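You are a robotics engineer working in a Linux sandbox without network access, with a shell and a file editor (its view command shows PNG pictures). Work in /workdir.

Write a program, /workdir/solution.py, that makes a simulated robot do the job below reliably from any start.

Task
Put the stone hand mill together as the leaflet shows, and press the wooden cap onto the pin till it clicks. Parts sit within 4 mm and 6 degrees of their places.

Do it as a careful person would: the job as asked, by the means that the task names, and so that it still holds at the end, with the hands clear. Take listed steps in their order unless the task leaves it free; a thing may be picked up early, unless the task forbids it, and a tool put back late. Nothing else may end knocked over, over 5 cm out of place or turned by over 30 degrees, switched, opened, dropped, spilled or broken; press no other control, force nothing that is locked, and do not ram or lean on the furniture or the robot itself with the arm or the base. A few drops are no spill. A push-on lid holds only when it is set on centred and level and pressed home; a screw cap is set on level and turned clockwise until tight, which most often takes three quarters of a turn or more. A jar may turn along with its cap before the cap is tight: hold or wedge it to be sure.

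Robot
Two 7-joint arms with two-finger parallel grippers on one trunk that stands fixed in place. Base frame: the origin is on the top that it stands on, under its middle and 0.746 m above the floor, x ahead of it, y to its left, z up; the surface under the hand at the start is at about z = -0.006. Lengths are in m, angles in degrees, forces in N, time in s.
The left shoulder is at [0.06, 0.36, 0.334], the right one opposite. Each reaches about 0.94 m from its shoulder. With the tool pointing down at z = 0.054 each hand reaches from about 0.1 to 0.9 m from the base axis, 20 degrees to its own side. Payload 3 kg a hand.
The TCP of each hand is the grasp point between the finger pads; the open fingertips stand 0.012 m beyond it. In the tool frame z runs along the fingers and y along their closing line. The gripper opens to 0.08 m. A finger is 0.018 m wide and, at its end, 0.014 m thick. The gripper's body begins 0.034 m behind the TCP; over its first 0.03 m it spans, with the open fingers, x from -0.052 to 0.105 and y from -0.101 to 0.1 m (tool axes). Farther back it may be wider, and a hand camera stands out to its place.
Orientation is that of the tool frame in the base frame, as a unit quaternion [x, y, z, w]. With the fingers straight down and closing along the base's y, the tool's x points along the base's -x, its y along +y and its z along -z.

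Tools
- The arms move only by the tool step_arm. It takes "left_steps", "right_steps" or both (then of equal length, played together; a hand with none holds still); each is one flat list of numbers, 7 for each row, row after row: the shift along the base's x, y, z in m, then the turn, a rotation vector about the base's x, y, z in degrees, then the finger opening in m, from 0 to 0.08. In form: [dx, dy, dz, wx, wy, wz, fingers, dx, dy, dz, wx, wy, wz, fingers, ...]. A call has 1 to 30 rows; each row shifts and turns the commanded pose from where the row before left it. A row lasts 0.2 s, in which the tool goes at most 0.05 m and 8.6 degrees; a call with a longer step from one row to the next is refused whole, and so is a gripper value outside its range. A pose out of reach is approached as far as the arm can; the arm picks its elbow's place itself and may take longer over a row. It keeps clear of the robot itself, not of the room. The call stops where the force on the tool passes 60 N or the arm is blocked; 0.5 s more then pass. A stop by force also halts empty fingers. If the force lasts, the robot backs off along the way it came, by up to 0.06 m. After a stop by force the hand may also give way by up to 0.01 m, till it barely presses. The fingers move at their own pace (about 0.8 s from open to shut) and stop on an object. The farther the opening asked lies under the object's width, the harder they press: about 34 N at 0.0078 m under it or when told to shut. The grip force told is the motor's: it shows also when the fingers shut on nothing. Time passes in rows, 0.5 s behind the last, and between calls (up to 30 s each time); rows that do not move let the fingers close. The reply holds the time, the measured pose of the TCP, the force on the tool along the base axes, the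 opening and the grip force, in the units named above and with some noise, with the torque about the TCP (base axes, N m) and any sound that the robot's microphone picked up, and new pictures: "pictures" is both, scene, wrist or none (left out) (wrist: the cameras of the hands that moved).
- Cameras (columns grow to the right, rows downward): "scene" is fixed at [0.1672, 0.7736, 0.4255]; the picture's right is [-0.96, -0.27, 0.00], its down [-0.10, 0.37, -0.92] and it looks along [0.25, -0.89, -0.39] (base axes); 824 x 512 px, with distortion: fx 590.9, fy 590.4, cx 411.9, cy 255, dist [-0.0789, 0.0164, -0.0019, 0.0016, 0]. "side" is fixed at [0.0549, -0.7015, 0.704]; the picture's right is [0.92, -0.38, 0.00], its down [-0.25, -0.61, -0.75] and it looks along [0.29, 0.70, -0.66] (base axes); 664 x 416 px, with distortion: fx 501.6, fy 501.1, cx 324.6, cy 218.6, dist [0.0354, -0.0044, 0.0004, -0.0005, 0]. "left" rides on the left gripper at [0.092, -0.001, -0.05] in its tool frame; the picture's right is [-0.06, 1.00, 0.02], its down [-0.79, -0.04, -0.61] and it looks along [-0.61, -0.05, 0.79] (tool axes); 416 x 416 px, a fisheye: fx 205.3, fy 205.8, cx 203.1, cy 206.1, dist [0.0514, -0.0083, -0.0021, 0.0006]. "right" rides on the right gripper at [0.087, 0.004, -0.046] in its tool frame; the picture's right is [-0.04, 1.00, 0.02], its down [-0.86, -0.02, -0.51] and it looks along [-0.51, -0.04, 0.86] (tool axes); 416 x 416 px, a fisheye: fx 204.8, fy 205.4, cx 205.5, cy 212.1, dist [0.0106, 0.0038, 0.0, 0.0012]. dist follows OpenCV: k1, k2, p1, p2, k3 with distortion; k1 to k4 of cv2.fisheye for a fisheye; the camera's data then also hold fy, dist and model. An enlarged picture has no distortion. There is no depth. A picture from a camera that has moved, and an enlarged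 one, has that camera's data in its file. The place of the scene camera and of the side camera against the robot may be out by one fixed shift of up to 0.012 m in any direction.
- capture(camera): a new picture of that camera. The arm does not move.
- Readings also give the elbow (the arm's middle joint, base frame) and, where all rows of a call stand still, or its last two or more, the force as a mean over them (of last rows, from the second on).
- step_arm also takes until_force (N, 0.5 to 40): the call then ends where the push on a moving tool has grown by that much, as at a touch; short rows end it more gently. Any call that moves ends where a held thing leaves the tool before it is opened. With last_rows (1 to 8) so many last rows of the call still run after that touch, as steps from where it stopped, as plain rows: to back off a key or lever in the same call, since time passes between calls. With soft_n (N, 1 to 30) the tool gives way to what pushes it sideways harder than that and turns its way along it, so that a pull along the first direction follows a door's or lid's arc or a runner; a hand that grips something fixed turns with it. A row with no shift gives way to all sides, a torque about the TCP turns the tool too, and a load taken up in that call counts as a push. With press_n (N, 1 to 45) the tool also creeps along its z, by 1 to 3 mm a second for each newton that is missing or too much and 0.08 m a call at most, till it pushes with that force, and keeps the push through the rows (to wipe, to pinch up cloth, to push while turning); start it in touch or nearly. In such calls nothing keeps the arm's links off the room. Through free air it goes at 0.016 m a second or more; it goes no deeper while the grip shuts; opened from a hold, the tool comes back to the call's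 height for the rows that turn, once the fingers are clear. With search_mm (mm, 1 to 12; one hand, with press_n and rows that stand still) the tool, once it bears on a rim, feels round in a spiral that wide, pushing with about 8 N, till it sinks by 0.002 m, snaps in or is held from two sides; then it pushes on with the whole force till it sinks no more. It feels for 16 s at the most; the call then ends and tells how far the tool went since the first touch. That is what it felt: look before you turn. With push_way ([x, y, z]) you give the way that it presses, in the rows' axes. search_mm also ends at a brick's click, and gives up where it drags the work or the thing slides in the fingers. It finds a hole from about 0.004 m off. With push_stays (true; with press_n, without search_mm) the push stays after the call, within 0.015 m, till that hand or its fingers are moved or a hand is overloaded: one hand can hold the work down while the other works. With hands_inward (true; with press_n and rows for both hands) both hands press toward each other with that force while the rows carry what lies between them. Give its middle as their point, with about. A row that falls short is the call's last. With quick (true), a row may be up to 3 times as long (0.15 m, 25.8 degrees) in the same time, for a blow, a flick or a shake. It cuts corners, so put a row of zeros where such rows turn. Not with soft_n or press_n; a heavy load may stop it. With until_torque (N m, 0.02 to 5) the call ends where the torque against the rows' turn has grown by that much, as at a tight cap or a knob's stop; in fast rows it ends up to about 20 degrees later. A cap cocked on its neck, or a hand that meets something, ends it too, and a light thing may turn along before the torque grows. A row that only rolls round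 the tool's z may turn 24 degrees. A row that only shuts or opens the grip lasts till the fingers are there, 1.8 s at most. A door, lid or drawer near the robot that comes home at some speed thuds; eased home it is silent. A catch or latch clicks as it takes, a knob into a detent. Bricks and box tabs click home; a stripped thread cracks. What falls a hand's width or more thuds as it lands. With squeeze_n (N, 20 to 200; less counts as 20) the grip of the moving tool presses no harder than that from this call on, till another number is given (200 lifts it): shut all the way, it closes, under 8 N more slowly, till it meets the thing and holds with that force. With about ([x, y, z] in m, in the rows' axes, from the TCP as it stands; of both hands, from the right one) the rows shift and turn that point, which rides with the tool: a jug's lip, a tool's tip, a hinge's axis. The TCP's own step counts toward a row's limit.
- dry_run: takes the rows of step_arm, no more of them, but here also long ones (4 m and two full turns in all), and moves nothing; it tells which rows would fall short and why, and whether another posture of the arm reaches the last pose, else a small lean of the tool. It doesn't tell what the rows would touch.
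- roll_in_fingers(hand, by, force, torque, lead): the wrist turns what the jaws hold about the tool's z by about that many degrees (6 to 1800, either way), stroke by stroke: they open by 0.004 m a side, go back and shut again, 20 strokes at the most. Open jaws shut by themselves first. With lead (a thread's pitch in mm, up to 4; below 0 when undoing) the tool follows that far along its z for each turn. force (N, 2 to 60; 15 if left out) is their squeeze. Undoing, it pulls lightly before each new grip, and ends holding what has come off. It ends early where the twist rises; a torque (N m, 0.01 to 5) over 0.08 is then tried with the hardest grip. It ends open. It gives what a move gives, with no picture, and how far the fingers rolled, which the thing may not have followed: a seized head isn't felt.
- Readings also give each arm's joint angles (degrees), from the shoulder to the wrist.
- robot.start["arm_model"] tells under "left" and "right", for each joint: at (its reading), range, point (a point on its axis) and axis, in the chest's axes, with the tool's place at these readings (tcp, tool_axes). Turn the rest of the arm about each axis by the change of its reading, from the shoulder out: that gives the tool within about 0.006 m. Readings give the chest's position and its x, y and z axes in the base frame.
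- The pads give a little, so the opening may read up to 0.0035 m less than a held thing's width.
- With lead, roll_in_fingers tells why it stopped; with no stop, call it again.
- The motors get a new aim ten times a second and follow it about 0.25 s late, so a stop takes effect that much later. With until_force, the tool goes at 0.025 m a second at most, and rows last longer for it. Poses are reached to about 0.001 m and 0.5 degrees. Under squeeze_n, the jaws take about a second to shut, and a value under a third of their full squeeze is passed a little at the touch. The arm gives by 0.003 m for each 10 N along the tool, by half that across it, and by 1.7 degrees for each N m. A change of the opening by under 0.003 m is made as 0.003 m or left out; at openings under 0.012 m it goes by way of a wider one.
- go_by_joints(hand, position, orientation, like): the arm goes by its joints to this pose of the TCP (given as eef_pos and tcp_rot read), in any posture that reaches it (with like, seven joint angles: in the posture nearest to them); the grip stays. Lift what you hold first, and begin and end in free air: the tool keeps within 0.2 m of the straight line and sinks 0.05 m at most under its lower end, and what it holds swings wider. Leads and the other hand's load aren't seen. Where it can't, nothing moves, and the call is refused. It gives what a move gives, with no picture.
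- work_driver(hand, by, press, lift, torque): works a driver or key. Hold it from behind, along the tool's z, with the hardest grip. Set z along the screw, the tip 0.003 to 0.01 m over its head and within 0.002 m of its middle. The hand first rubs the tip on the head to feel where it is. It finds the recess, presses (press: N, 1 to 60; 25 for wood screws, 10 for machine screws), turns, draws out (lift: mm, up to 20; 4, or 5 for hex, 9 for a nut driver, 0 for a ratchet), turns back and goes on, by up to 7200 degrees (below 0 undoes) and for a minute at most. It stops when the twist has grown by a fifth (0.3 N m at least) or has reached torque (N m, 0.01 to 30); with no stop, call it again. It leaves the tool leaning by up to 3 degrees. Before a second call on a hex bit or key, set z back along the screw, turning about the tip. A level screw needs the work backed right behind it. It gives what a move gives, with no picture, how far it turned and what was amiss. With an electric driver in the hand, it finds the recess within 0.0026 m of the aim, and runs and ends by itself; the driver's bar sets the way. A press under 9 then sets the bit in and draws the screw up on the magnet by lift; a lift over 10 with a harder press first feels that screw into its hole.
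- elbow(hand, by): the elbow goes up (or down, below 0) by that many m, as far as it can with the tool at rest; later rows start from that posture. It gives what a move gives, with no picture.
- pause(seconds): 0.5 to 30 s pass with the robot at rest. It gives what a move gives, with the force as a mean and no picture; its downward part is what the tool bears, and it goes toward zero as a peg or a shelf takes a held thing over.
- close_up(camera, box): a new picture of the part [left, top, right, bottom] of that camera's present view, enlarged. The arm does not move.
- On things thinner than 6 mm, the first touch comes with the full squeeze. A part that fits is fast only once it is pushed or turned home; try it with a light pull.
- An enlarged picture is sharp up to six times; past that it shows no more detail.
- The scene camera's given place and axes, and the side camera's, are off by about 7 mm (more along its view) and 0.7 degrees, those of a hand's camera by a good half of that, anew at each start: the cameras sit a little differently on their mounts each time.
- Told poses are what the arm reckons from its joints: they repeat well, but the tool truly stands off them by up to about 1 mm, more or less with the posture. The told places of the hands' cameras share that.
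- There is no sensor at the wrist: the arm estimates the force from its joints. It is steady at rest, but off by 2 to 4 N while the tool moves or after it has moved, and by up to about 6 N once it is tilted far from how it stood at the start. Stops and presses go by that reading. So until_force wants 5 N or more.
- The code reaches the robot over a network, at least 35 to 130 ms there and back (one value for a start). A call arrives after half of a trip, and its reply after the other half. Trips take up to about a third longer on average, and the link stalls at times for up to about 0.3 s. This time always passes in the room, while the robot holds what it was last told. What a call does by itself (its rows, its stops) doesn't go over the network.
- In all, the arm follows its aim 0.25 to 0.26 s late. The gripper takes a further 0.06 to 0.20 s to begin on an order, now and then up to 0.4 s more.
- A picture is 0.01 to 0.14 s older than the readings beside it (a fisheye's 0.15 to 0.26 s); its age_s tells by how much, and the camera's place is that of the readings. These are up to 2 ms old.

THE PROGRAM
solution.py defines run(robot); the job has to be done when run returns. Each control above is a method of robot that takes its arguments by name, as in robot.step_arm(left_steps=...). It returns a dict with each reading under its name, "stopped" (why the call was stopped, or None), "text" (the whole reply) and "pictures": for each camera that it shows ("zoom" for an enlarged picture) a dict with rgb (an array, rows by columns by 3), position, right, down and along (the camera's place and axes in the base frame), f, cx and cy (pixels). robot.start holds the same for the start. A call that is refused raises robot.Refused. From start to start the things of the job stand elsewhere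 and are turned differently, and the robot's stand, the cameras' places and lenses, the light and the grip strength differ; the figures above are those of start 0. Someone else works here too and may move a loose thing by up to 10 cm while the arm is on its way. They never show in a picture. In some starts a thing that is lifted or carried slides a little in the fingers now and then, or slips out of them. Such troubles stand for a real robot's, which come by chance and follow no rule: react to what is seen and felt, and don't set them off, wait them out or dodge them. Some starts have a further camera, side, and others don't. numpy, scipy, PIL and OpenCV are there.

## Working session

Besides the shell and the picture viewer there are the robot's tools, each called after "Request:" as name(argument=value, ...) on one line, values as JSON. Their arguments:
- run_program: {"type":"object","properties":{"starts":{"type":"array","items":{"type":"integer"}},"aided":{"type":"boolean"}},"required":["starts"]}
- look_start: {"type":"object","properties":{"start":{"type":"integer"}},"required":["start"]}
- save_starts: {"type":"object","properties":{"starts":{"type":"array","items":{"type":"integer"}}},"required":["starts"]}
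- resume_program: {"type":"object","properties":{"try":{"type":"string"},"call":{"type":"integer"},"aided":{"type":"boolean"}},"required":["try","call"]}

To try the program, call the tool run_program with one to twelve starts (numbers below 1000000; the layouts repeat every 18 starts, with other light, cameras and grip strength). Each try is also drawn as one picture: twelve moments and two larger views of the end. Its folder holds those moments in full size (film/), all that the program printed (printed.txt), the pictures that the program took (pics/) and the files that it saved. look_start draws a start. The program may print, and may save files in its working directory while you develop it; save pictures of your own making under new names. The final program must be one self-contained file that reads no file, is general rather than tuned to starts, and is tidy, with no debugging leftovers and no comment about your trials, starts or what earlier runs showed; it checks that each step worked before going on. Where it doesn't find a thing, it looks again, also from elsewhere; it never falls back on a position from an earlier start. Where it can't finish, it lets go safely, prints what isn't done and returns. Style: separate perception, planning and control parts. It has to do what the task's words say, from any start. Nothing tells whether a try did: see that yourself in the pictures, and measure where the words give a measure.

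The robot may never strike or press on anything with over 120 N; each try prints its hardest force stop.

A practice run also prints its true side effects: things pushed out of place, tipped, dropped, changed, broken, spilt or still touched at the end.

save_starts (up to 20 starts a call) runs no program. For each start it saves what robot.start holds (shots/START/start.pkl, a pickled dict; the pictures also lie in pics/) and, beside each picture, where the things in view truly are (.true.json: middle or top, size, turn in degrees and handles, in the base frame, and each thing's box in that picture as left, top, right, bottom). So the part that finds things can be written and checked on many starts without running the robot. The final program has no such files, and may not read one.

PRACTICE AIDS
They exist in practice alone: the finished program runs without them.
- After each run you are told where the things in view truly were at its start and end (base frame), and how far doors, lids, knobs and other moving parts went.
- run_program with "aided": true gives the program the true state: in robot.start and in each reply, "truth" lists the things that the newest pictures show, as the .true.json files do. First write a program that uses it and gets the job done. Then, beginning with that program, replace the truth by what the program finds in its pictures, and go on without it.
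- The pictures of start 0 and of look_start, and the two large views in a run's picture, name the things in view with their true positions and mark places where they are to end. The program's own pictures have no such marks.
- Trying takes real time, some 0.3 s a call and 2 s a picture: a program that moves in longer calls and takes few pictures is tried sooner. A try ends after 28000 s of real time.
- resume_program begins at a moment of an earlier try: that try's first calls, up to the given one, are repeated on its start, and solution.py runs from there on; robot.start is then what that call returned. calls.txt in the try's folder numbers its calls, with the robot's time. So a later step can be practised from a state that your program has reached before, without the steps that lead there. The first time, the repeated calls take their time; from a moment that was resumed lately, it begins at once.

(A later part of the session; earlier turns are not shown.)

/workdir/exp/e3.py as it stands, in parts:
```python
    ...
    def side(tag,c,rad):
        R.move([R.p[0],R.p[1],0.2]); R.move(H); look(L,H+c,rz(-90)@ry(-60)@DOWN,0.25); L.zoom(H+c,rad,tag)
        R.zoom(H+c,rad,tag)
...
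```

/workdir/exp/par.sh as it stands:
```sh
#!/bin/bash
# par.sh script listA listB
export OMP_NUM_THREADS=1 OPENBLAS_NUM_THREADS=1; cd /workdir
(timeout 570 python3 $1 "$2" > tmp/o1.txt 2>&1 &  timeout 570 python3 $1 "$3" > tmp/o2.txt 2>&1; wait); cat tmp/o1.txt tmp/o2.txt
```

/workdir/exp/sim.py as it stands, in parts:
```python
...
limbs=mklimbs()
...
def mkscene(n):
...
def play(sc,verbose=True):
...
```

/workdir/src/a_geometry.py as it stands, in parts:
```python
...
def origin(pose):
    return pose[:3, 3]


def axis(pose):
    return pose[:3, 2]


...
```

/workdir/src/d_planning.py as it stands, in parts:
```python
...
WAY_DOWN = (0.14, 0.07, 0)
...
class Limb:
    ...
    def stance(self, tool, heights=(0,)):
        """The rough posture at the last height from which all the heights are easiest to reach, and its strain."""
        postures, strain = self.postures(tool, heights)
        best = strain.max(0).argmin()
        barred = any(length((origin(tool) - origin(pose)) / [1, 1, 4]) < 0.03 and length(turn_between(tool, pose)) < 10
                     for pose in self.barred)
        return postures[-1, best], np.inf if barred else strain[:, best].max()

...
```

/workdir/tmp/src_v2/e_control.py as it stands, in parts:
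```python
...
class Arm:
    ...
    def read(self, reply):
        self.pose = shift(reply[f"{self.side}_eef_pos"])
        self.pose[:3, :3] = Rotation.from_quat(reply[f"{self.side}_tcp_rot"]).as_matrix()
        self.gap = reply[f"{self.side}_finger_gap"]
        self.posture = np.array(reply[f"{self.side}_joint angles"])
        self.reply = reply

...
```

```bash
cd /workdir && cat > exp/k8.py <<'EOF'
exec(open('exp/sim.py').read().split("if __name__")[0])
_nm=next_move
def next_move(sc,limbs,t):
    t0=time.time(); p=_nm(sc,limbs,t)
    if t.kind==KIND and p:
        l=limbs[p.side]; f=lambda T:f"{np.round(origin(T)*1e3).astype(int)} ax{np.round(axis(T),1)} q{np.round(l.stance(T,WAY_DOWN)[0]).astype(int)} s{l.stance(T,WAY_DOWN)[1]:.1f}"
        print(p.side[0],f"c{p.cost:.0f} g{p.grip.cost:.0f}",f(p.grip.tool),'->',f(p.end),f'{time.time()-t0:.0f}s')
    return p
for n,KIND in eval(sys.argv[1]): print(n,play(mkscene(n))[1],flush=True)
EOF
exp/par.sh exp/k8.py "[(24,'bridge')]" "[(2,'cap'),(4,'bridge'),(13,'cap'),(5,'bridge')]" | sed 's/  */ /g; s/\[ /[/g'
```

```text
r c20 g12 [248 -419 12] ax[-0.4 0.4 -0.8] q[-24 15 0 167 9 30 7] s2.8 -> [177 -129 12] ax[-0.3 -0.5 -0.8] q[61 18 0 156 2 38 3] s0.0 12s
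r c13 g2 [168 -143 14] ax[-0.4 -0.6 -0.7] q[61 22 0 151 2 50 3] s0.0 -> [321 155 55] ax[-0.7 -0.2 -0.7] q[54 50 0 86 24 83 -153] s3.0 5s
r c0 g0 [309 155 54] ax[0. 0. -1.] q[64 31 0 122 -1 28 -41] s0.1 -> [311 155 54] ax[0. 0. -1.] q[64 31 0 121 -1 28 -1] s0.0 24s
r c15 g1 [313 160 58] ax[-0.3 -0.6 -0.7] q[64 56 0 73 -2 95 -181] s3.3 -> [161 15 10] ax[-0.1 -0.7 -0.7] q[78 36 0 122 -4 68 -5] s0.1 14s
r c15 g1 [313 160 58] ax[-0.3 -0.6 -0.7] q[64 56 0 73 -2 95 -181] s3.3 -> [172 -143 10] ax[-0.5 -0.5 -0.7] q[58 24 0 150 9 52 3] s0.1 15s
l c8 g5 [161 -154 15] ax[-0.1 -0.1 -1. ] q[79 31 0 133 21 10 103] s1.0 -> [350 -28 85] ax[0.1 0.2 -1. ] q[55 18 0 137 -13 31 -53] s0.3 2s
l c8 g5 [161 -154 15] ax[-0.1 -0.1 -1. ] q[79 31 0 133 21 10 -77] s0.8 -> [352 -26 85] ax[-0.1 -0.2 -1. ] q[52 16 0 142 17 18 -85] s0.8 2s
r c9 g3 [160 -155 15] ax[-0.4 -0.4 -0.8] q[59 16 0 162 6 35 7] s0.2 -> [351 -27 85] ax[-0.3 -0.5 -0.8] q[51 24 0 124 -6 65 -5] s0.1 3s
24 pin l1 | sto r0 | bri r20(33>33) r13(44>46) r0 x2 r15(44>46) x1 x1 r9(33>33) 76s | cap l6(22>22) | han r0
l c1 g1 [180 -175 10] ax[0. 0. -1.] q[77 35 0 125 -1 21 63] s0.2 -> [313 55 107] ax[0. 0. -1.] q[50 3 0 157 -1 20 -5] s0.0 0s
l c1 g0 [180 -175 8] ax[0. 0. -1.] q[77 35 0 125 1 20 -73] s0.3 -> [313 55 105] ax[0. 0. -1.] q[50 3 0 157 -1 20 -5] s0.0 1s
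l c1 g1 [180 -175 10] ax[0. 0. -1.] q[78 35 0 125 2 21 -89] s0.4 -> [313 55 107] ax[0. 0. -1.] q[50 3 0 157 -1 20 -5] s0.0 1s
l c1 g1 [180 -175 10] ax[0. 0. -1.] q[78 35 0 125 2 21 91] s0.4 -> [313 55 107] ax[0. 0. -1.] q[50 3 0 157 -1 20 -5] s0.0 1s
l c1 g1 [180 -175 10] ax[0. 0. -1.] q[77 35 0 125 -1 21 -117] s0.7 -> [313 55 107] ax[0. 0. -1.] q[50 3 0 157 -1 20 -5] s0.0 1s
l c1 g1 [180 -175 10] ax[0. 0. -1.] q[77 35 0 125 -2 21 79] s0.3 -> [313 55 107] ax[0. 0. -1.] q[50 3 0 157 -1 20 -5] s0.0 1s
l c1 g0 [180 -175 8] ax[0. 0. -1.] q[78 35 0 124 6 21 103] s0.7 -> [313 55 105] ax[0. 0. -1.] q[50 3 0 157 -1 20 -5] s0.0 1s
l c2 g1 [180 -175 10] ax[0. 0. -1.] q[77 35 0 125 -2 21 -101] s0.5 -> [313 55 107] ax[0. 0. -1.] q[50 3 0 157 -1 20 -5] s0.0 1s
l c2 g1 [181 -175 11] ax[-0.2 0. -1. ] q[76 36 0 120 15 30 47] s0.3 -> [314 54 108] ax[-0.1 0.1 -1. ] q[50 5 0 149 2 36 7] s0.0 1s
2 pin l0 | sto r2 | bri l2 | cap x1 x1 x1 x1 x1 x1 x1 x1 l2(11>11) 7s | han l2(11>11)
l c9 g3 [142 -74 20] ax[-0.3 0.2 -0.9] q[76 27 0 133 15 38 23] s0.2 -> [278 121 89] ax[0.2 0.4 -0.9] q[59 3 0 160 -27 35 -37] s1.8 3s
r c10 g5 [151 -82 21] ax[0.1 -0.1 -1. ] q[72 13 0 168 -20 3 -45] s4.0 -> [272 110 89] ax[-0. -0. -1.] q[65 20 0 132 -2 31 7] s0.0 4s
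l c5 g3 [167 -95 21] ax[-0.1 0.1 -1. ] q[76 27 0 135 10 27 27] s0.1 -> [366 376 20] ax[-0.3 -0. -0.9] q[-3 16 0 158 -1 26 -1] s0.0 5s
r c5 g1 [152 -82 17] ax[0.1 -0.1 -1. ] q[72 15 0 168 -20 2 -45] s4.0 -> [399 -242 9] ax[-0. -0. -1.] q[19 20 0 158 -1 5 -1] s0.0 5s
r c3 g1 [410 -238 11] ax[0. 0. -1.] q[19 21 0 158 -1 1 -1] s0.0 -> [278 120 86] ax[-0. -0. -1.] q[65 21 0 132 -2 27 -173] s1.5 1s
4 pin r1(11>11) | sto r3 | bri x1 x2 x1 r5(11>3) r3 20s | cap l2(11>11) | han l4(22>22)
l c9 g1 [132 -237 10] ax[-0.1 -0.4 -0.9] q[80 40 0 124 -5 -5 -25] s1.5 -> [266 31 96] ax[-0.4 0. -0.9] q[52 8 0 149 19 39 -145] s1.5 4s
r c14 g1 [132 -234 10] ax[-0.2 -0.7 -0.7] q[67 18 0 167 -2 39 -5] s4.1 -> [267 36 96] ax[-0.4 -0.6 -0.7] q[61 30 0 113 0 81 3] s0.2 6s
13 pin l0 | sto r1 | bri l3 | cap x1 r14(44>44) 11s | han l1
r c1 g0 [407 -352 17] ax[0. 0. -1.] q[1 18 0 162 -1 0 -85] s0.7 -> [410 -460 17] ax[-0. 0. -1.] q[-17 19 0 159 -3 2 -61] s0.2 6s
r c19 g3 [434 -434 17] ax[-0.4 -0.4 -0.8] q[-2 25 0 142 -26 39 -25] s1.0 -> [284 246 86] ax[0. 0.8 -0.5] q[70 33 0 116 145 32 -153] s5.6 6s
l c14 g1 [294 255 69] ax[-0.7 0. -0.7] q[17 12 0 152 9 59 -173] s1.6 -> [293 239 25] ax[-0.3 0.6 -0.7] q[38 21 0 150 -17 53 -9] s0.4 10s
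r c2 g1 [285 256 27] ax[0. 0. -1.] q[70 44 0 101 -3 35 -45] s0.5 -> [276 0 98] ax[-0. 0. -1.] q[59 7 0 153 0 20 -1] s0.0 0s
5 pin l0 | sto r1 | bri r1 r19(33>57)[sw10 q18,113,149,23,-172] l14(44>46) r2 23s | cap l3(11>11) | han r0
```

```bash
cd /workdir && ls && wc -l src/*.py && cat src/d_planning.py
```

```text
build.sh
ed.py
exp
mont.py
pics
runs
shots
solution.py
src
start0
tmp
tools_truth.py
  424 src/a_geometry.py
  320 src/b_perception.py
   98 src/c_finding.py
  530 src/d_planning.py
  351 src/e_control.py
  257 src/f_task.py
 1980 total
# ======================================================================================
# Planning
# ======================================================================================

UPPER_ARM, FOREARM, ELBOW_OFFSET, WRIST_LENGTH, WRIST_OFFSET = 0.316, 0.384, 0.0825, 0.207, 0.088
COLUMN_RADIUS, SHOULDER_RADIUS, POLE_RADIUS, SELF_MARGIN = 0.078, 0.065, 0.05, 0.024
TRAVEL_HEIGHT = 0.125
WAY_DOWN = (0.14, 0.07, 0)
WORK_HALF_WIDTH = 0.57

# The parts in the leaflet's order, each with the part that carries it and its place on that part.
SEATS = {
    "pin": ("base", (0, 0, BORE_FLOOR)),
    "stone": ("base", (0, 0, BED_HEIGHT)),
    "bridge": ("stone", (0, 0, STONE_HEIGHT - SLOT_DEPTH)),
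    "cap": ("base", (0, 0, BORE_FLOOR + PIN_SHOULDER)),
    "handle": ("stone", (0, HANDLE_OFFSET, STONE_HEIGHT - TENON_LENGTH)),
}
MOST_SKEW = {"pin": 6, "stone": 1.5, "bridge": 4, "cap": 10, "handle": 5}
TAKERS = {"pin": ["base"], "stone": ["base"], "bridge": ["stone", "pin"], "cap": ["pin"], "handle": ["stone"]}
THICKNESS = {"pin": 10, "stone": STONE_RADIUS - EYE_RADIUS, "bridge": BRIDGE_SIZE[1], "cap": 26, "handle": 26.5}


@dataclass(frozen=True)
class Stroke:
    """How a part goes in (mm): its way from the first touch, how short of home it is let go,
    how much shorter it may stop, and the push (N) that ends the stroke."""
    way: float
    short: float
    allowance: float
    force: float = 8


STROKES = {"pin": Stroke(24, 0.5, 12), "stone": Stroke(47.6, 0, 3, force=25), "bridge": Stroke(27.6, 3.5, 3),
           "cap": Stroke(9, 0, 5), "handle": Stroke(24.3, 0.5, 3.5)}


def signed_angle(a, b, about):
    return np.degrees(np.arctan2(dot(np.cross(a, b), about), dot(a, b)))


def barrier(value, easy, limit):
    """A cost that grows from zero at easy to four at the limit, and is infinite beyond it."""
    part = np.maximum((value - easy) / (limit - easy), 0)
    return np.where(part <= 1, 4 * part ** 2, np.inf)


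def corner(a, b, opposite):
    """A triangle's angle (rad) between its sides a and b."""
    return np.arccos(np.clip((a * a + b * b - opposite ** 2) / (2 * a * b), -1, 1))


class Limb:
    """How an arm moves and what room its hand takes up. A posture is a row of seven joint angles.

    barred lists the poses that the arm has failed to get to."""

    def __init__(self, shoulder, model, camera):
        self.shoulder, self.camera = shoulder, camera
        self.signs = np.where(np.arange(7) % 2, 1, np.sign(model["axis"][0][2]))
        low, high = model["range"][6]
        self.rolls = self.signs[6] * np.arange(low + 12, high - 12, 4)
        self.hand, self.wrist = hand_points(), wrist_points() * [1, self.signs[0], 1]
        self.camera_body = camera_points(origin(camera.told_mount))
        self.barred = []

    def bearing(self, point):
        return heading(point - self.shoulder)

    def tool(self, posture):
        links = [self.shoulder, 0 * Z, 0 * Z, (ELBOW_OFFSET, 0, UPPER_ARM), (-ELBOW_OFFSET, 0, FOREARM), 0 * Z,
                 (-WRIST_OFFSET, 0, WRIST_LENGTH)]
        pose = np.eye(4)
        for link, angle, joint in zip(links, posture * self.signs, (Z, Y, Z, Y, Z, Y, Z)):
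            pose = pose @ shift(link) @ turn(angle * joint)
        return pose

    def postures(self, tool, heights):
        """Rough postures and their strain, for the pose raised by each height and for each roll of the hand."""
        roll = np.radians(self.rolls)[:, None]
        hinge = np.sin(roll) * tool[:3, 0] + np.cos(roll) * tool[:3, 1]
        wrist = (origin(tool) - self.shoulder - WRIST_LENGTH * axis(tool) + np.array(heights)[:, None, None] * Z
                 + WRIST_OFFSET * (np.cos(roll) * tool[:3, 0] - np.sin(roll) * tool[:3, 1]))
        reach, ahead = length(wrist)[..., None], unit(wrist)
        upper, fore = np.hypot(UPPER_ARM, ELBOW_OFFSET), np.hypot(FOREARM, ELBOW_OFFSET)
        rise = corner(upper, reach, fore) + np.arctan(ELBOW_OFFSET / UPPER_ARM)
        fall = corner(fore, reach, upper) + np.arctan(ELBOW_OFFSET / FOREARM)

        # The elbow has to swing round the line to the wrist till the forearm stands square to the hinge.
        normal = np.cross(ahead, hinge)
        aside = dot(ahead, hinge) / np.tan(fall) / np.maximum(length(normal)[..., None], 1e-6)
        normal, aside = unit(normal), np.clip(aside, -1, 1)
        elbow = aside * np.cross(normal, ahead) + np.sqrt(1 - aside ** 2) * normal * np.sign(normal[..., 2:])
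        elbow_axis, forearm = np.cross(elbow, ahead), np.cos(fall) * ahead - np.sin(fall) * elbow

        out = length(wrist[..., :2])[..., None]
        bend = np.degrees(rise + fall)
        twist, flex = signed_angle(elbow_axis, hinge, forearm), signed_angle(forearm, axis(tool), hinge)
        bearing, stoop = np.degrees([np.arctan2(wrist[..., 1:2], wrist[..., :1]), np.arctan2(out, wrist[..., 2:]) - rise])
        strain = (barrier(np.abs(elbow_axis[..., 2:]), 0, 0.3) + barrier(np.abs(aside), 0.8, 0.99)
                  + barrier(bend, 163, 172) + barrier(bend, 125, 45) + barrier(out, 0.23, 0.198)
                  + barrier(np.abs(twist), 0, 152) + barrier(flex, -8, -26) + (roll / 2.5) ** 2)
        angles = np.broadcast_arrays(bearing, stoop, 0, bend, twist, flex, self.rolls[:, None])
        return np.concatenate(angles, -1) * self.signs, strain[..., 0]

    def stance(self, tool, heights=(0,)):
        """The rough posture at the last height from which all the heights are easiest to reach, and its strain."""
        postures, strain = self.postures(tool, heights)
        best = strain.max(0).argmin()
        barred = any(length((origin(tool) - origin(pose)) / [1, 1, 4]) < 0.03 and length(turn_between(tool, pose)) < 10
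                     for pose in self.barred)
        return postures[-1, best], np.inf if barred else strain[:, best].max()

    def settle(self, tool, near, same_roll):
        """The posture that reaches the pose exactly and lies nearest to the given one."""
        def errors(posture):
            pose = self.tool(posture)
            return [*(origin(pose) - origin(tool)) / MM, *turn_between(tool, pose) * 4,
                    *(posture - near) * [0.01, 0.01, 0.01, 0.01, 0.01, 0.01, 0.01 + 0.1 * same_roll]]
        return least_squares(errors, near, method="lm", xtol=1e-4).x

    def body(self, posture):
        """Points on the hand (less its fingers), its camera and the wrist, in the tool frame."""
        flex, roll = (posture * self.signs)[5:]
        wrist = turn(-roll * Z) @ shift([WRIST_OFFSET, 0, -WRIST_LENGTH]) @ turn(-flex * Y)
        return np.concatenate([self.hand, self.camera_body, apply(wrist, self.wrist)])

    def aim(self, target, distance, twist, pitch, rise):
        """The tool pose whose camera has the target at this distance, rise above the picture's middle."""
        pose = turn(self.bearing(target) * Z) @ turn(pitch * Y) @ turn(twist * Z) @ FINGERS_DOWN
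        seen = apply(pose @ self.camera.mount, unit(np.array([0, -rise, 1])) * distance)
        return shift(target - seen) @ pose


class Scene:
    """What is known of the table and the things on it."""

    def __init__(self, shoulders, midline):
        self.columns = np.array(shoulders)[:, :2]
        self.things = {}
        self.table, self.scale, self.midline = 0.0, 1.0, midline

    @property
    def free_height(self):
        """The height above which only things that are already known can be met."""
        return self.table + (TRAVEL_HEIGHT if "leaflet" in self.things else SHAPES["leaflet"].height * MM + 0.03)

    @property
    def far_edge(self):
        """The leaflet stands at the back of the table; a wall may follow right behind it."""
        leaflet = self.things.get("leaflet")
        return leaflet.pose[0, 3] + leaflet.shape.high[0] * MM if leaflet else 0.7

    def add(self, *things):
        self.things.update((thing.kind, thing) for thing in things)

    def others(self, *kinds):
        return [thing for kind, thing in self.things.items() if kind not in kinds]

    def column_clearance(self, points):
        return length(points[:, None, :2] - self.columns).min() - COLUMN_RADIUS

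    def clearance(self, points, *ignored, enough=0.03):
        """The least distance from the points to the table, its edges, the robot's columns and the things."""
        least = min(enough, points[:, 2].min() - self.table, self.far_edge - points[:, 0].max(),
                    WORK_HALF_WIDTH - np.abs(points[:, 1] - self.midline).max(),
                    self.column_clearance(points), length(points[:, :2]).min() - POLE_RADIUS)
        for thing in self.others(*ignored):
            near = points[length(points - thing.middle) < thing.extent + least]
            least = thing.distance(near).min(initial=least)
        return least

    def spots(self, levels=(0,)):
        """A grid over the work area, at these heights above the table (nominal millimetres)."""
        return lattice(np.arange(0.12, self.far_edge - CELL, CELL),
                       self.midline + span_of(WORK_HALF_WIDTH - CELL / 2, CELL),
                       self.table + np.array(levels) * self.scale * MM)

    def resting_spots(self):
        """Where a loose part may rest: on the table, on a board, or on the mill."""
        base = self.things["base"]
        high = self.spots((BORE_FLOOR, BED_HEIGHT, BED_HEIGHT + STONE_HEIGHT))
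        return np.concatenate([self.spots((0, BOARD_SIZE[2])), high[length((high - base.middle)[:, :2]) < 0.11]])

    def is_over_bed(self, thing):
        return length((thing.middle - self.things["base"].middle)[:2]) < STONE_RADIUS * self.scale * MM

    def seat(self, kind):
        """The pose that a part has in the finished mill."""
        carrier, place = SEATS[kind]
        return self.things[carrier].pose @ shift(np.array(place) * self.scale * MM)

    def is_seated(self, kind):
        if kind not in self.things or SEATS[kind][0] not in self.things:
            return False
        thing = self.things[kind]
        goal = thing.at(self.seat(kind))
        skew = thing.tilt
        if kind == "bridge":
            skew = min(angle_between(sign * thing.pose[:3, 0], goal.pose[:3, 0]) for sign in (1, -1))
        return length((thing.middle - goal.middle) / [4, 4, 3]) < MM and skew < MOST_SKEW[kind]

    def is_capped(self):
        """Whether the cap sits on the pin's tip, pressed home or not."""
        cap = self.things.get("cap")
        if cap is None:
            return False
        offset = origin(cap.pose) - origin(self.seat("cap"))
        return length(offset[:2]) < 4 * MM and abs(offset[2]) < 12 * MM and cap.tilt < 15

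    def seated_poses(self, thing):
        if thing.kind == "bridge":
            turns = [0 * Z, 180 * Z, 180 * X, 180 * Y]
        else:
            turns = [angle * Z for angle in range(0, 360, 15)]
        seated = thing.at(self.seat(thing.kind))
        return [seated.moved(turn_about(seated.middle, seated.pose[:3, :3] @ degrees)) for degrees in turns]


def arm_clearance(scene, limb, tool, posture, *ignored):
    """The room round the hand, its camera and the wrist, less the margin that the robot keeps from itself."""
    body = apply(tool, limb.body(posture))
    other_shoulder = limb.shoulder * [1, -1, 1] + np.outer([-1, 0, 1], SHOULDER_RADIUS * Y)
    to_robot = min(scene.column_clearance(apply(tool, limb.hand)),
                   length(body[:, None] - other_shoulder).min() - SHOULDER_RADIUS)
    return min(scene.clearance(body, *ignored), to_robot - SELF_MARGIN)


def joint_line(postures, step):
    """Postures on the way through the given ones, between which no big joint turns by more than the step."""
    for start, end in zip(postures, postures[1:]):
        count = int(np.abs((end - start) / [1, 1, 1, 1, 2, 2, 2]).max() / step) + 1
        yield from np.linspace(start, end, count + 1)[1:]


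def crossing(scene, limb, posture, goal, carried, sink=0.0):
    """Postures that lead over the things, from straight above the hand to straight above the goal.

    carried are the points of the fingers and their load, in the tool frame; sink tells how much
    lower than the goal the hand is to go later. Gives None if there is no such way."""
    def room(posture):
        tool = limb.tool(posture)
        return min(arm_clearance(scene, limb, tool, posture), scene.clearance(apply(tool, carried)),
                   apply(tool, points)[:, 2].min() - scene.free_height + 0.022)

    def ways(first, last):
        yield [first, last]
        halfway = limb.tool((first + last) / 2)
        inward = (origin(start) + origin(goal)) / 2 - origin(halfway) - 0.04 * X
        via = limb.settle(shift(inward * (X + Y)) @ halfway, (first + last) / 2, False)
        if limb.stance(limb.tool(via))[1] < np.inf:
            yield [first, via, last]

    start, points = limb.tool(posture), np.concatenate([limb.hand, limb.camera_body, carried])
    for floor in scene.free_height + np.arange(0, 0.25, 0.025):
        up, down = (max(floor - apply(pose, points)[:, 2].min(), 0) for pose in (start, goal))
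        rough, strain = limb.stance(goal, np.linspace(-sink, down, 3))
        if strain == np.inf or arm_clearance(scene, limb, goal, rough) < 0:
            break
        first = limb.settle(shift(up * Z) @ start, posture, False)
        last = limb.settle(shift(down * Z) @ goal, rough, True)
        needed = min(room(first) - 2 * MM, room(last) - 2 * MM, 0.012)
        for way in ways(first, last):
            if all(room(between) > needed for between in joint_line(way, 3)):
                return way
    return None


def viewpoints(scene, limb, target, distance, twist, pitch, rise):
    """Poses above the things to look at the target from; those most like the wish come first."""
    changes = itertools.product((1, 1.2, 1.45, 1.75), range(-40, 41, 8))
    for factor, change in sorted(changes, key=lambda pair: 30 * pair[0] + abs(pair[1])):
        pose = limb.aim(target, factor * distance, twist, np.clip(pitch + change, -35, 48), rise)
        posture, strain = limb.stance(pose)
        lowest = apply(pose, np.concatenate([limb.body(posture), finger_points(WIDE_OPEN)]))[:, 2].min()
        if strain < 3 and lowest > scene.free_height and arm_clearance(scene, limb, pose, posture) > 0.02:
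            yield pose


def lookout(scene, limb, entry, load, gap):
    """A pose above the entry and to one side of it, from which the load hides little of what is to take it."""
    def merit(pose):
        view, held = limb.camera.preview(pose, gap), load.moved(pose)
        posture, strain = limb.stance(pose)
        if strain == np.inf or arm_clearance(scene, limb, pose, posture) < 5 * MM:
            return -np.inf
        shares = [view.shows(landmarks(scene.things[name], load.kind), [held, *scene.others(name)]).mean()
                  for name in TAKERS[load.kind]]
        return min(shares) - length(origin(pose) - origin(entry)) / 0.1

    offsets = [apply(turn(angle * Z), distance * X) for distance in (0.012, 0.025, 0.04) for angle in range(0, 360, 45)]
    return max((shift(offset + 0.012 * Z) @ entry for offset in [0 * Z, *offsets]), key=merit)


def landmarks(taker, kind):
    """Points on a thing that have to be in view when a part of this kind is fitted to it."""
    centre, radius = {"base": (BOSS_HEIGHT * Z, 12), "pin": ((PIN_LENGTH - 6) * Z, 5),
                      "stone": (STONE_HEIGHT * Z, 30)}[taker.kind]
    if kind == "handle":
        centre, radius = centre + HANDLE_OFFSET * Y, HANDLE_HOLE_RADIUS
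    elif kind == "stone":
        centre, radius = BED_HEIGHT * Z, STONE_RADIUS
    return apply(taker.pose, ring(centre, radius) * taker.mm)


@dataclass(frozen=True, eq=False)
class Grip:
    """A tool pose in which the fingers close on a part, and the part as it lies once they have closed."""
    tool: np.ndarray
    held: Thing
    opening: float
    cost: float


@dataclass(frozen=True, eq=False)
class Plan:
    side: str
    grip: Grip
    goal: Thing
    cost: float
    final: bool = False

    @property
    def end(self):
        return self.goal.pose @ inverse(self.grip.held.pose) @ self.grip.tool


# Where on a pad the part may bear (along the tool's x and z, in mm), and what that costs.
PAD_CONTACTS = [(0, 1, 0), (0, 6, 0.3), (0, 8, 0.6), (4, 8, 1.2), (-4, 8, 1.2), (6, 9, 3), (-6, 9, 3)]


def closing_on(line, up=Z):
    """The most nearly upright tool orientation that closes along the line."""
    pose = np.eye(4)
    across = unit(np.cross(up, line))
    pose[:3, :3] = np.column_stack([across, line, np.cross(across, line)])
    return pose


def stone_grips(stone, round_pin):
    """One finger goes into the eye and one against the rim, clear of the slots."""
    wall = (STONE_RADIUS - EYE_RADIUS) * stone.mm + 2 * MM
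    opening = wall + (3 if round_pin else 12) * MM
    height = STONE_HEIGHT * stone.mm + np.interp(stone.scale, (0.93, 1.05), (3.5, 2)) * MM
    for side, slant, sign in itertools.product((90, 270), range(-30, 31, 10), (1, -1)):
        out = (stone.pose @ turn((side + slant) * Z))[:3, 0]
        place = origin(stone.pose) + out * (STONE_RADIUS * stone.mm - wall / 2) + axis(stone.pose) * height
        yield Grip(shift(place) @ closing_on(sign * out, axis(stone.pose)), stone, opening, (slant / 25) ** 2)


def bar_pinches(bar, obstacles):
    """Pinches across a bar. Pads that close askew turn it till it lies flat against them."""
    long_way, wide_way, up = bar.pose[:3, :3].T
    faces = [face for face in (wide_way, up) if abs(face[2]) < 0.72]
    for face, offset, skew in itertools.product(faces, (0, 12, -12, 29, -29), (0, 22, -22, 44, -44)):
        point = bar.middle + offset * bar.mm * long_way
        line = unit(face - face[2] * Z)
        width = (abs(line @ wide_way) * BRIDGE_SIZE[1] + abs(line @ up) * BRIDGE_SIZE[2]) * bar.mm
        width = width / np.cos(np.radians(skew)) + PAD_WIDTH * np.tan(np.radians(abs(skew)))
        skewed = turn_about(point, skew * Z)
        if skew and (abs(long_way[2]) > 0.7 or bar.moved(skewed).overlap(obstacles) > 0):
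            continue
        held, line = bar.moved(skewed @ turn_about(point, swing(face, line))), skewed[:3, :3] @ line
        for back, sign in itertools.product(np.outer((3, -3, 6, -6), np.cross(line, held.pose[:3, 0])), (1, -1)):
            if back[2] > -1:
                yield Grip(shift(point + back * MM) @ closing_on(sign * line), held, width + 12 * MM,
                           (offset / 20) ** 2 + abs(skew) / 5 + 1.5 * (length(back) - 3))


def round_pinches(thing):
    heights = {"pin": (46, 52, 38), "cap": (9, 12), "handle": (70, 62, 48, 34)}[thing.kind]
    if 10 < thing.tilt < 170:
        across = [Z, -Z]
    else:
        across = [apply(turn(angle * Z), X) for angle in range(0, 360, 15)]
    for (rank, height), way in itertools.product(enumerate(heights), across):
        yield Grip(shift(thing.on_axis(height)) @ closing_on(unit(np.cross(axis(thing.pose), way))), thing,
                   THICKNESS[thing.kind] * thing.mm + 12 * MM, 0.5 * rank ** 2)


def grips(scene, thing):
    if thing.kind == "stone":
        return list(stone_grips(thing, scene.is_over_bed(thing)))
    pinches = bar_pinches(thing, scene.others("bridge")) if thing.kind == "bridge" else round_pinches(thing)
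    return [replace(pinch, tool=pinch.tool @ turn(pitch * Y) @ shift(-np.array([x, 0, z]) * MM), cost=pinch.cost + cost)
            for pinch in pinches for pitch in range(-55, 56, 11)
            for x, z, cost in PAD_CONTACTS if x == 0 or abs(pitch) > 20]


def lean_cost(tool):
    lean = angle_between(axis(tool), -Z)
    return (lean / 22) ** 2 if lean < 62 else np.inf


def posture_cost(limb, tool):
    """How awkward it is for the arm to come down to a pose; infinite where it cannot."""
    return lean_cost(tool) + limb.stance(tool, WAY_DOWN)[1]


def crowding_cost(scene, limb, tool, opening, thing):
    """How close the hand comes to anything on its way down to a pose where it holds the thing."""
    way = [shift(height * Z) @ tool for height in (0, 0.015, 0.04, 0.07)]
    fingers = np.concatenate([apply(pose, finger_points(round(opening, 3))) for pose in way])
    ignored = ("stone", "pin") if thing.kind == "stone" else (thing.kind,)
    cost = barrier(scene.clearance(fingers, *ignored, enough=6 * MM), 6 * MM, 1 * MM) / 3
    if cost == np.inf or thing.distance(apply(tool, limb.hand)).min() < 3 * MM:
        return np.inf
    posture, least = limb.stance(tool, WAY_DOWN)[0], np.inf
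    for pose in way:
        least = min(least, arm_clearance(scene, limb, pose, posture, thing.kind))
        if least < 5 * MM:
            return np.inf
    return cost + barrier(least, 0.015, 5 * MM) / 2


def best_plan(scene, limbs, thing, goals, most_lean, most_cost):
    """The best way to take the thing to one of the goals in one grip; None if there is none.

    Cheap estimates are refined only while they lead the queue."""
    def refinements(side, grip):
        hold = inverse(grip.held.pose) @ grip.tool
        ends = goal_poses @ hold
        upright = np.flatnonzero(-ends[:, 2, 2] > np.cos(np.radians(most_lean)))
        least = lean_cost(ends[ends[:, 2, 2].argmin()]) if len(upright) else np.inf
        yield grip.cost + lean_cost(grip.tool) + least, None
        cost = grip.cost + posture_cost(limbs[side], grip.tool)
        yield cost + least, None
        cost += crowding_cost(scene, limbs[side], grip.tool, grip.opening, thing)
        yield cost + least, None
        alike = side, *hold[:3, :3].round(2).flat, *(origin(hold) / 0.03).round()
        if alike not in rankings:
            rankings[alike] = sorted((posture_cost(limbs[side], ends[i]), i) for i in upright)
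        best = Plan(side, grip, thing, np.inf)
        for estimate, i in rankings[alike][:24]:
            if cost + estimate + 1 >= best.cost:
                break
            yield cost + estimate, None
            total = cost + posture_cost(limbs[side], ends[i]) + crowding_cost(scene, limbs[side], ends[i], grip.opening, goals[i])
            best = min(best, Plan(side, grip, goals[i], total), key=lambda plan: plan.cost)
        yield best.cost, best

    goal_poses, rankings = np.reshape([goal.pose for goal in goals], (-1, 4, 4)), {}
    queue = [(grip.cost, i, None, refinements(side, grip))
             for i, (side, grip) in enumerate(itertools.product(limbs, grips(scene, thing)))]
    heapq.heapify(queue)
    while queue and queue[0][0] < most_cost:
        _, i, plan, steps = queue[0]
        if plan:
            return plan
        cost, plan = next(steps)
        heapq.heapreplace(queue, (cost, i, plan, steps))
    return None


def free_spots(scene, limbs, thing):
    """Places on the table or on the plain board that have room round them and are easy to reach."""
    footprint = np.concatenate([ring(0 * Z, part * (thing.extent + 0.01)) for part in (0.1, 0.5, 1)])
    grid = lattice(np.arange(0.16, scene.far_edge - 0.1, 0.025), scene.midline + span_of(0.46, 0.025), [scene.table])
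    board = scene.things.get("board")
    if board:
        on_board = board.distance(grid[:, None] + footprint + 5 * MM * Z).max(1) < 0
        grid[on_board, 2] += board.shape.height * board.mm
    spots = np.array([spot for spot in grid if scene.clearance(spot + footprint + 6 * MM * Z, thing.kind) > 4 * MM])
    headroom = np.min([other.distance(spots + 0.08 * Z) for other in scene.others(thing.kind)], 0)
    to_edges = np.minimum(scene.far_edge - spots[:, 0], WORK_HALF_WIDTH - np.abs(spots[:, 1] - scene.midline))
    chosen, crowding = [], np.maximum(0.12 - headroom, 0) / 0.02 + np.maximum(0.28 - to_edges, 0) / 0.04
    for limb in 4 * list(limbs.values()):
        cost = crowding + ((length((spots - limb.shoulder)[:, :2]) - 0.33) / 0.08) ** 2
        chosen.append(spots[cost.argmin()])
        crowding = crowding + 100 * (length(spots - chosen[-1]) < 0.07)
    return chosen


def levelled(thing):
    """The part in the nearest attitude in which it can rest on a level top."""
    ways = [*thing.pose[:3, :3].T] if thing.kind == "bridge" else [axis(thing.pose)]
    if thing.kind != "bridge" and 45 < thing.tilt < 135:
        ways = [unit(Z - axis(thing.pose)[2] * axis(thing.pose))]
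    up = max(ways, key=lambda way: abs(way[2]))
    return thing.moved(turn_about(thing.middle, swing(up * np.sign(up[2]), Z)))


def resting_poses(attitudes, spots):
    return [attitude.moved(turn(yaw * Z)).set_down(spot)
            for attitude in attitudes for spot in spots for yaw in range(0, 360, 20)]


def handier_attitudes(thing):
    """The attitudes that are a quarter turn at most away, and closer to the one that the part has in the mill."""
    def turned(direction, to):
        return thing.moved(turn_about(thing.middle, swing(direction, to)))

    long_way, _, up = thing.pose[:3, :3].T
    if thing.kind == "bridge":
        # The hand is too wide to roll the bridge over near the table, so it goes by way of standing on end.
        way = long_way if abs(up[2]) < 0.7 and abs(long_way[2]) < 0.7 else up
        return [turned(sign * way, Z) for sign in (1, -1) if sign * way[2] > -0.5]
    if thing.tilt > 120:
        return [turned(up, X)]
    return [turned(up, Z)]


def is_handy(scene, limbs, thing):
    """Whether a hand can lean in from the side from which the part gets its next quarter turn."""
    for attitude, limb in itertools.product(handier_attitudes(thing), limbs.values()):
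        rotation = turn_between(thing.pose, attitude.pose)
        if length(rotation) < 45:
            return True
        tool = shift(thing.middle + 0.02 * Z) @ turn(-rotation / 2) @ closing_on(-unit(rotation))
        posture, strain = limb.stance(tool, WAY_DOWN)
        if (strain + limb.stance(tool @ turn(180 * Z), WAY_DOWN)[1] < 7
                and arm_clearance(scene, limb, tool, posture, thing.kind) > 0.012):
            return True
    return False


def next_move(scene, limbs, thing):
    """The plan that takes a part into its seat, or else to a place from which it can be taken further."""
    lifted = shift(STROKES[thing.kind].short * thing.mm * Z)
    seats = [goal.moved(lifted) for goal in scene.seated_poses(thing)]
    direct = best_plan(scene, limbs, thing, seats, 47, 10 if thing.kind == "bridge" else 18)
    if direct:
        return replace(direct, final=True)
    spots = free_spots(scene, limbs, thing)
    for attitudes, most_cost in ((handier_attitudes(thing), 21), ([levelled(thing)], 32)):
        goals = [goal for goal in resting_poses(attitudes, spots) if is_handy(scene, limbs, goal)]
        plan = best_plan(scene, limbs, thing, goals, 62, most_cost)
        if plan:
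            return plan
    return None
```

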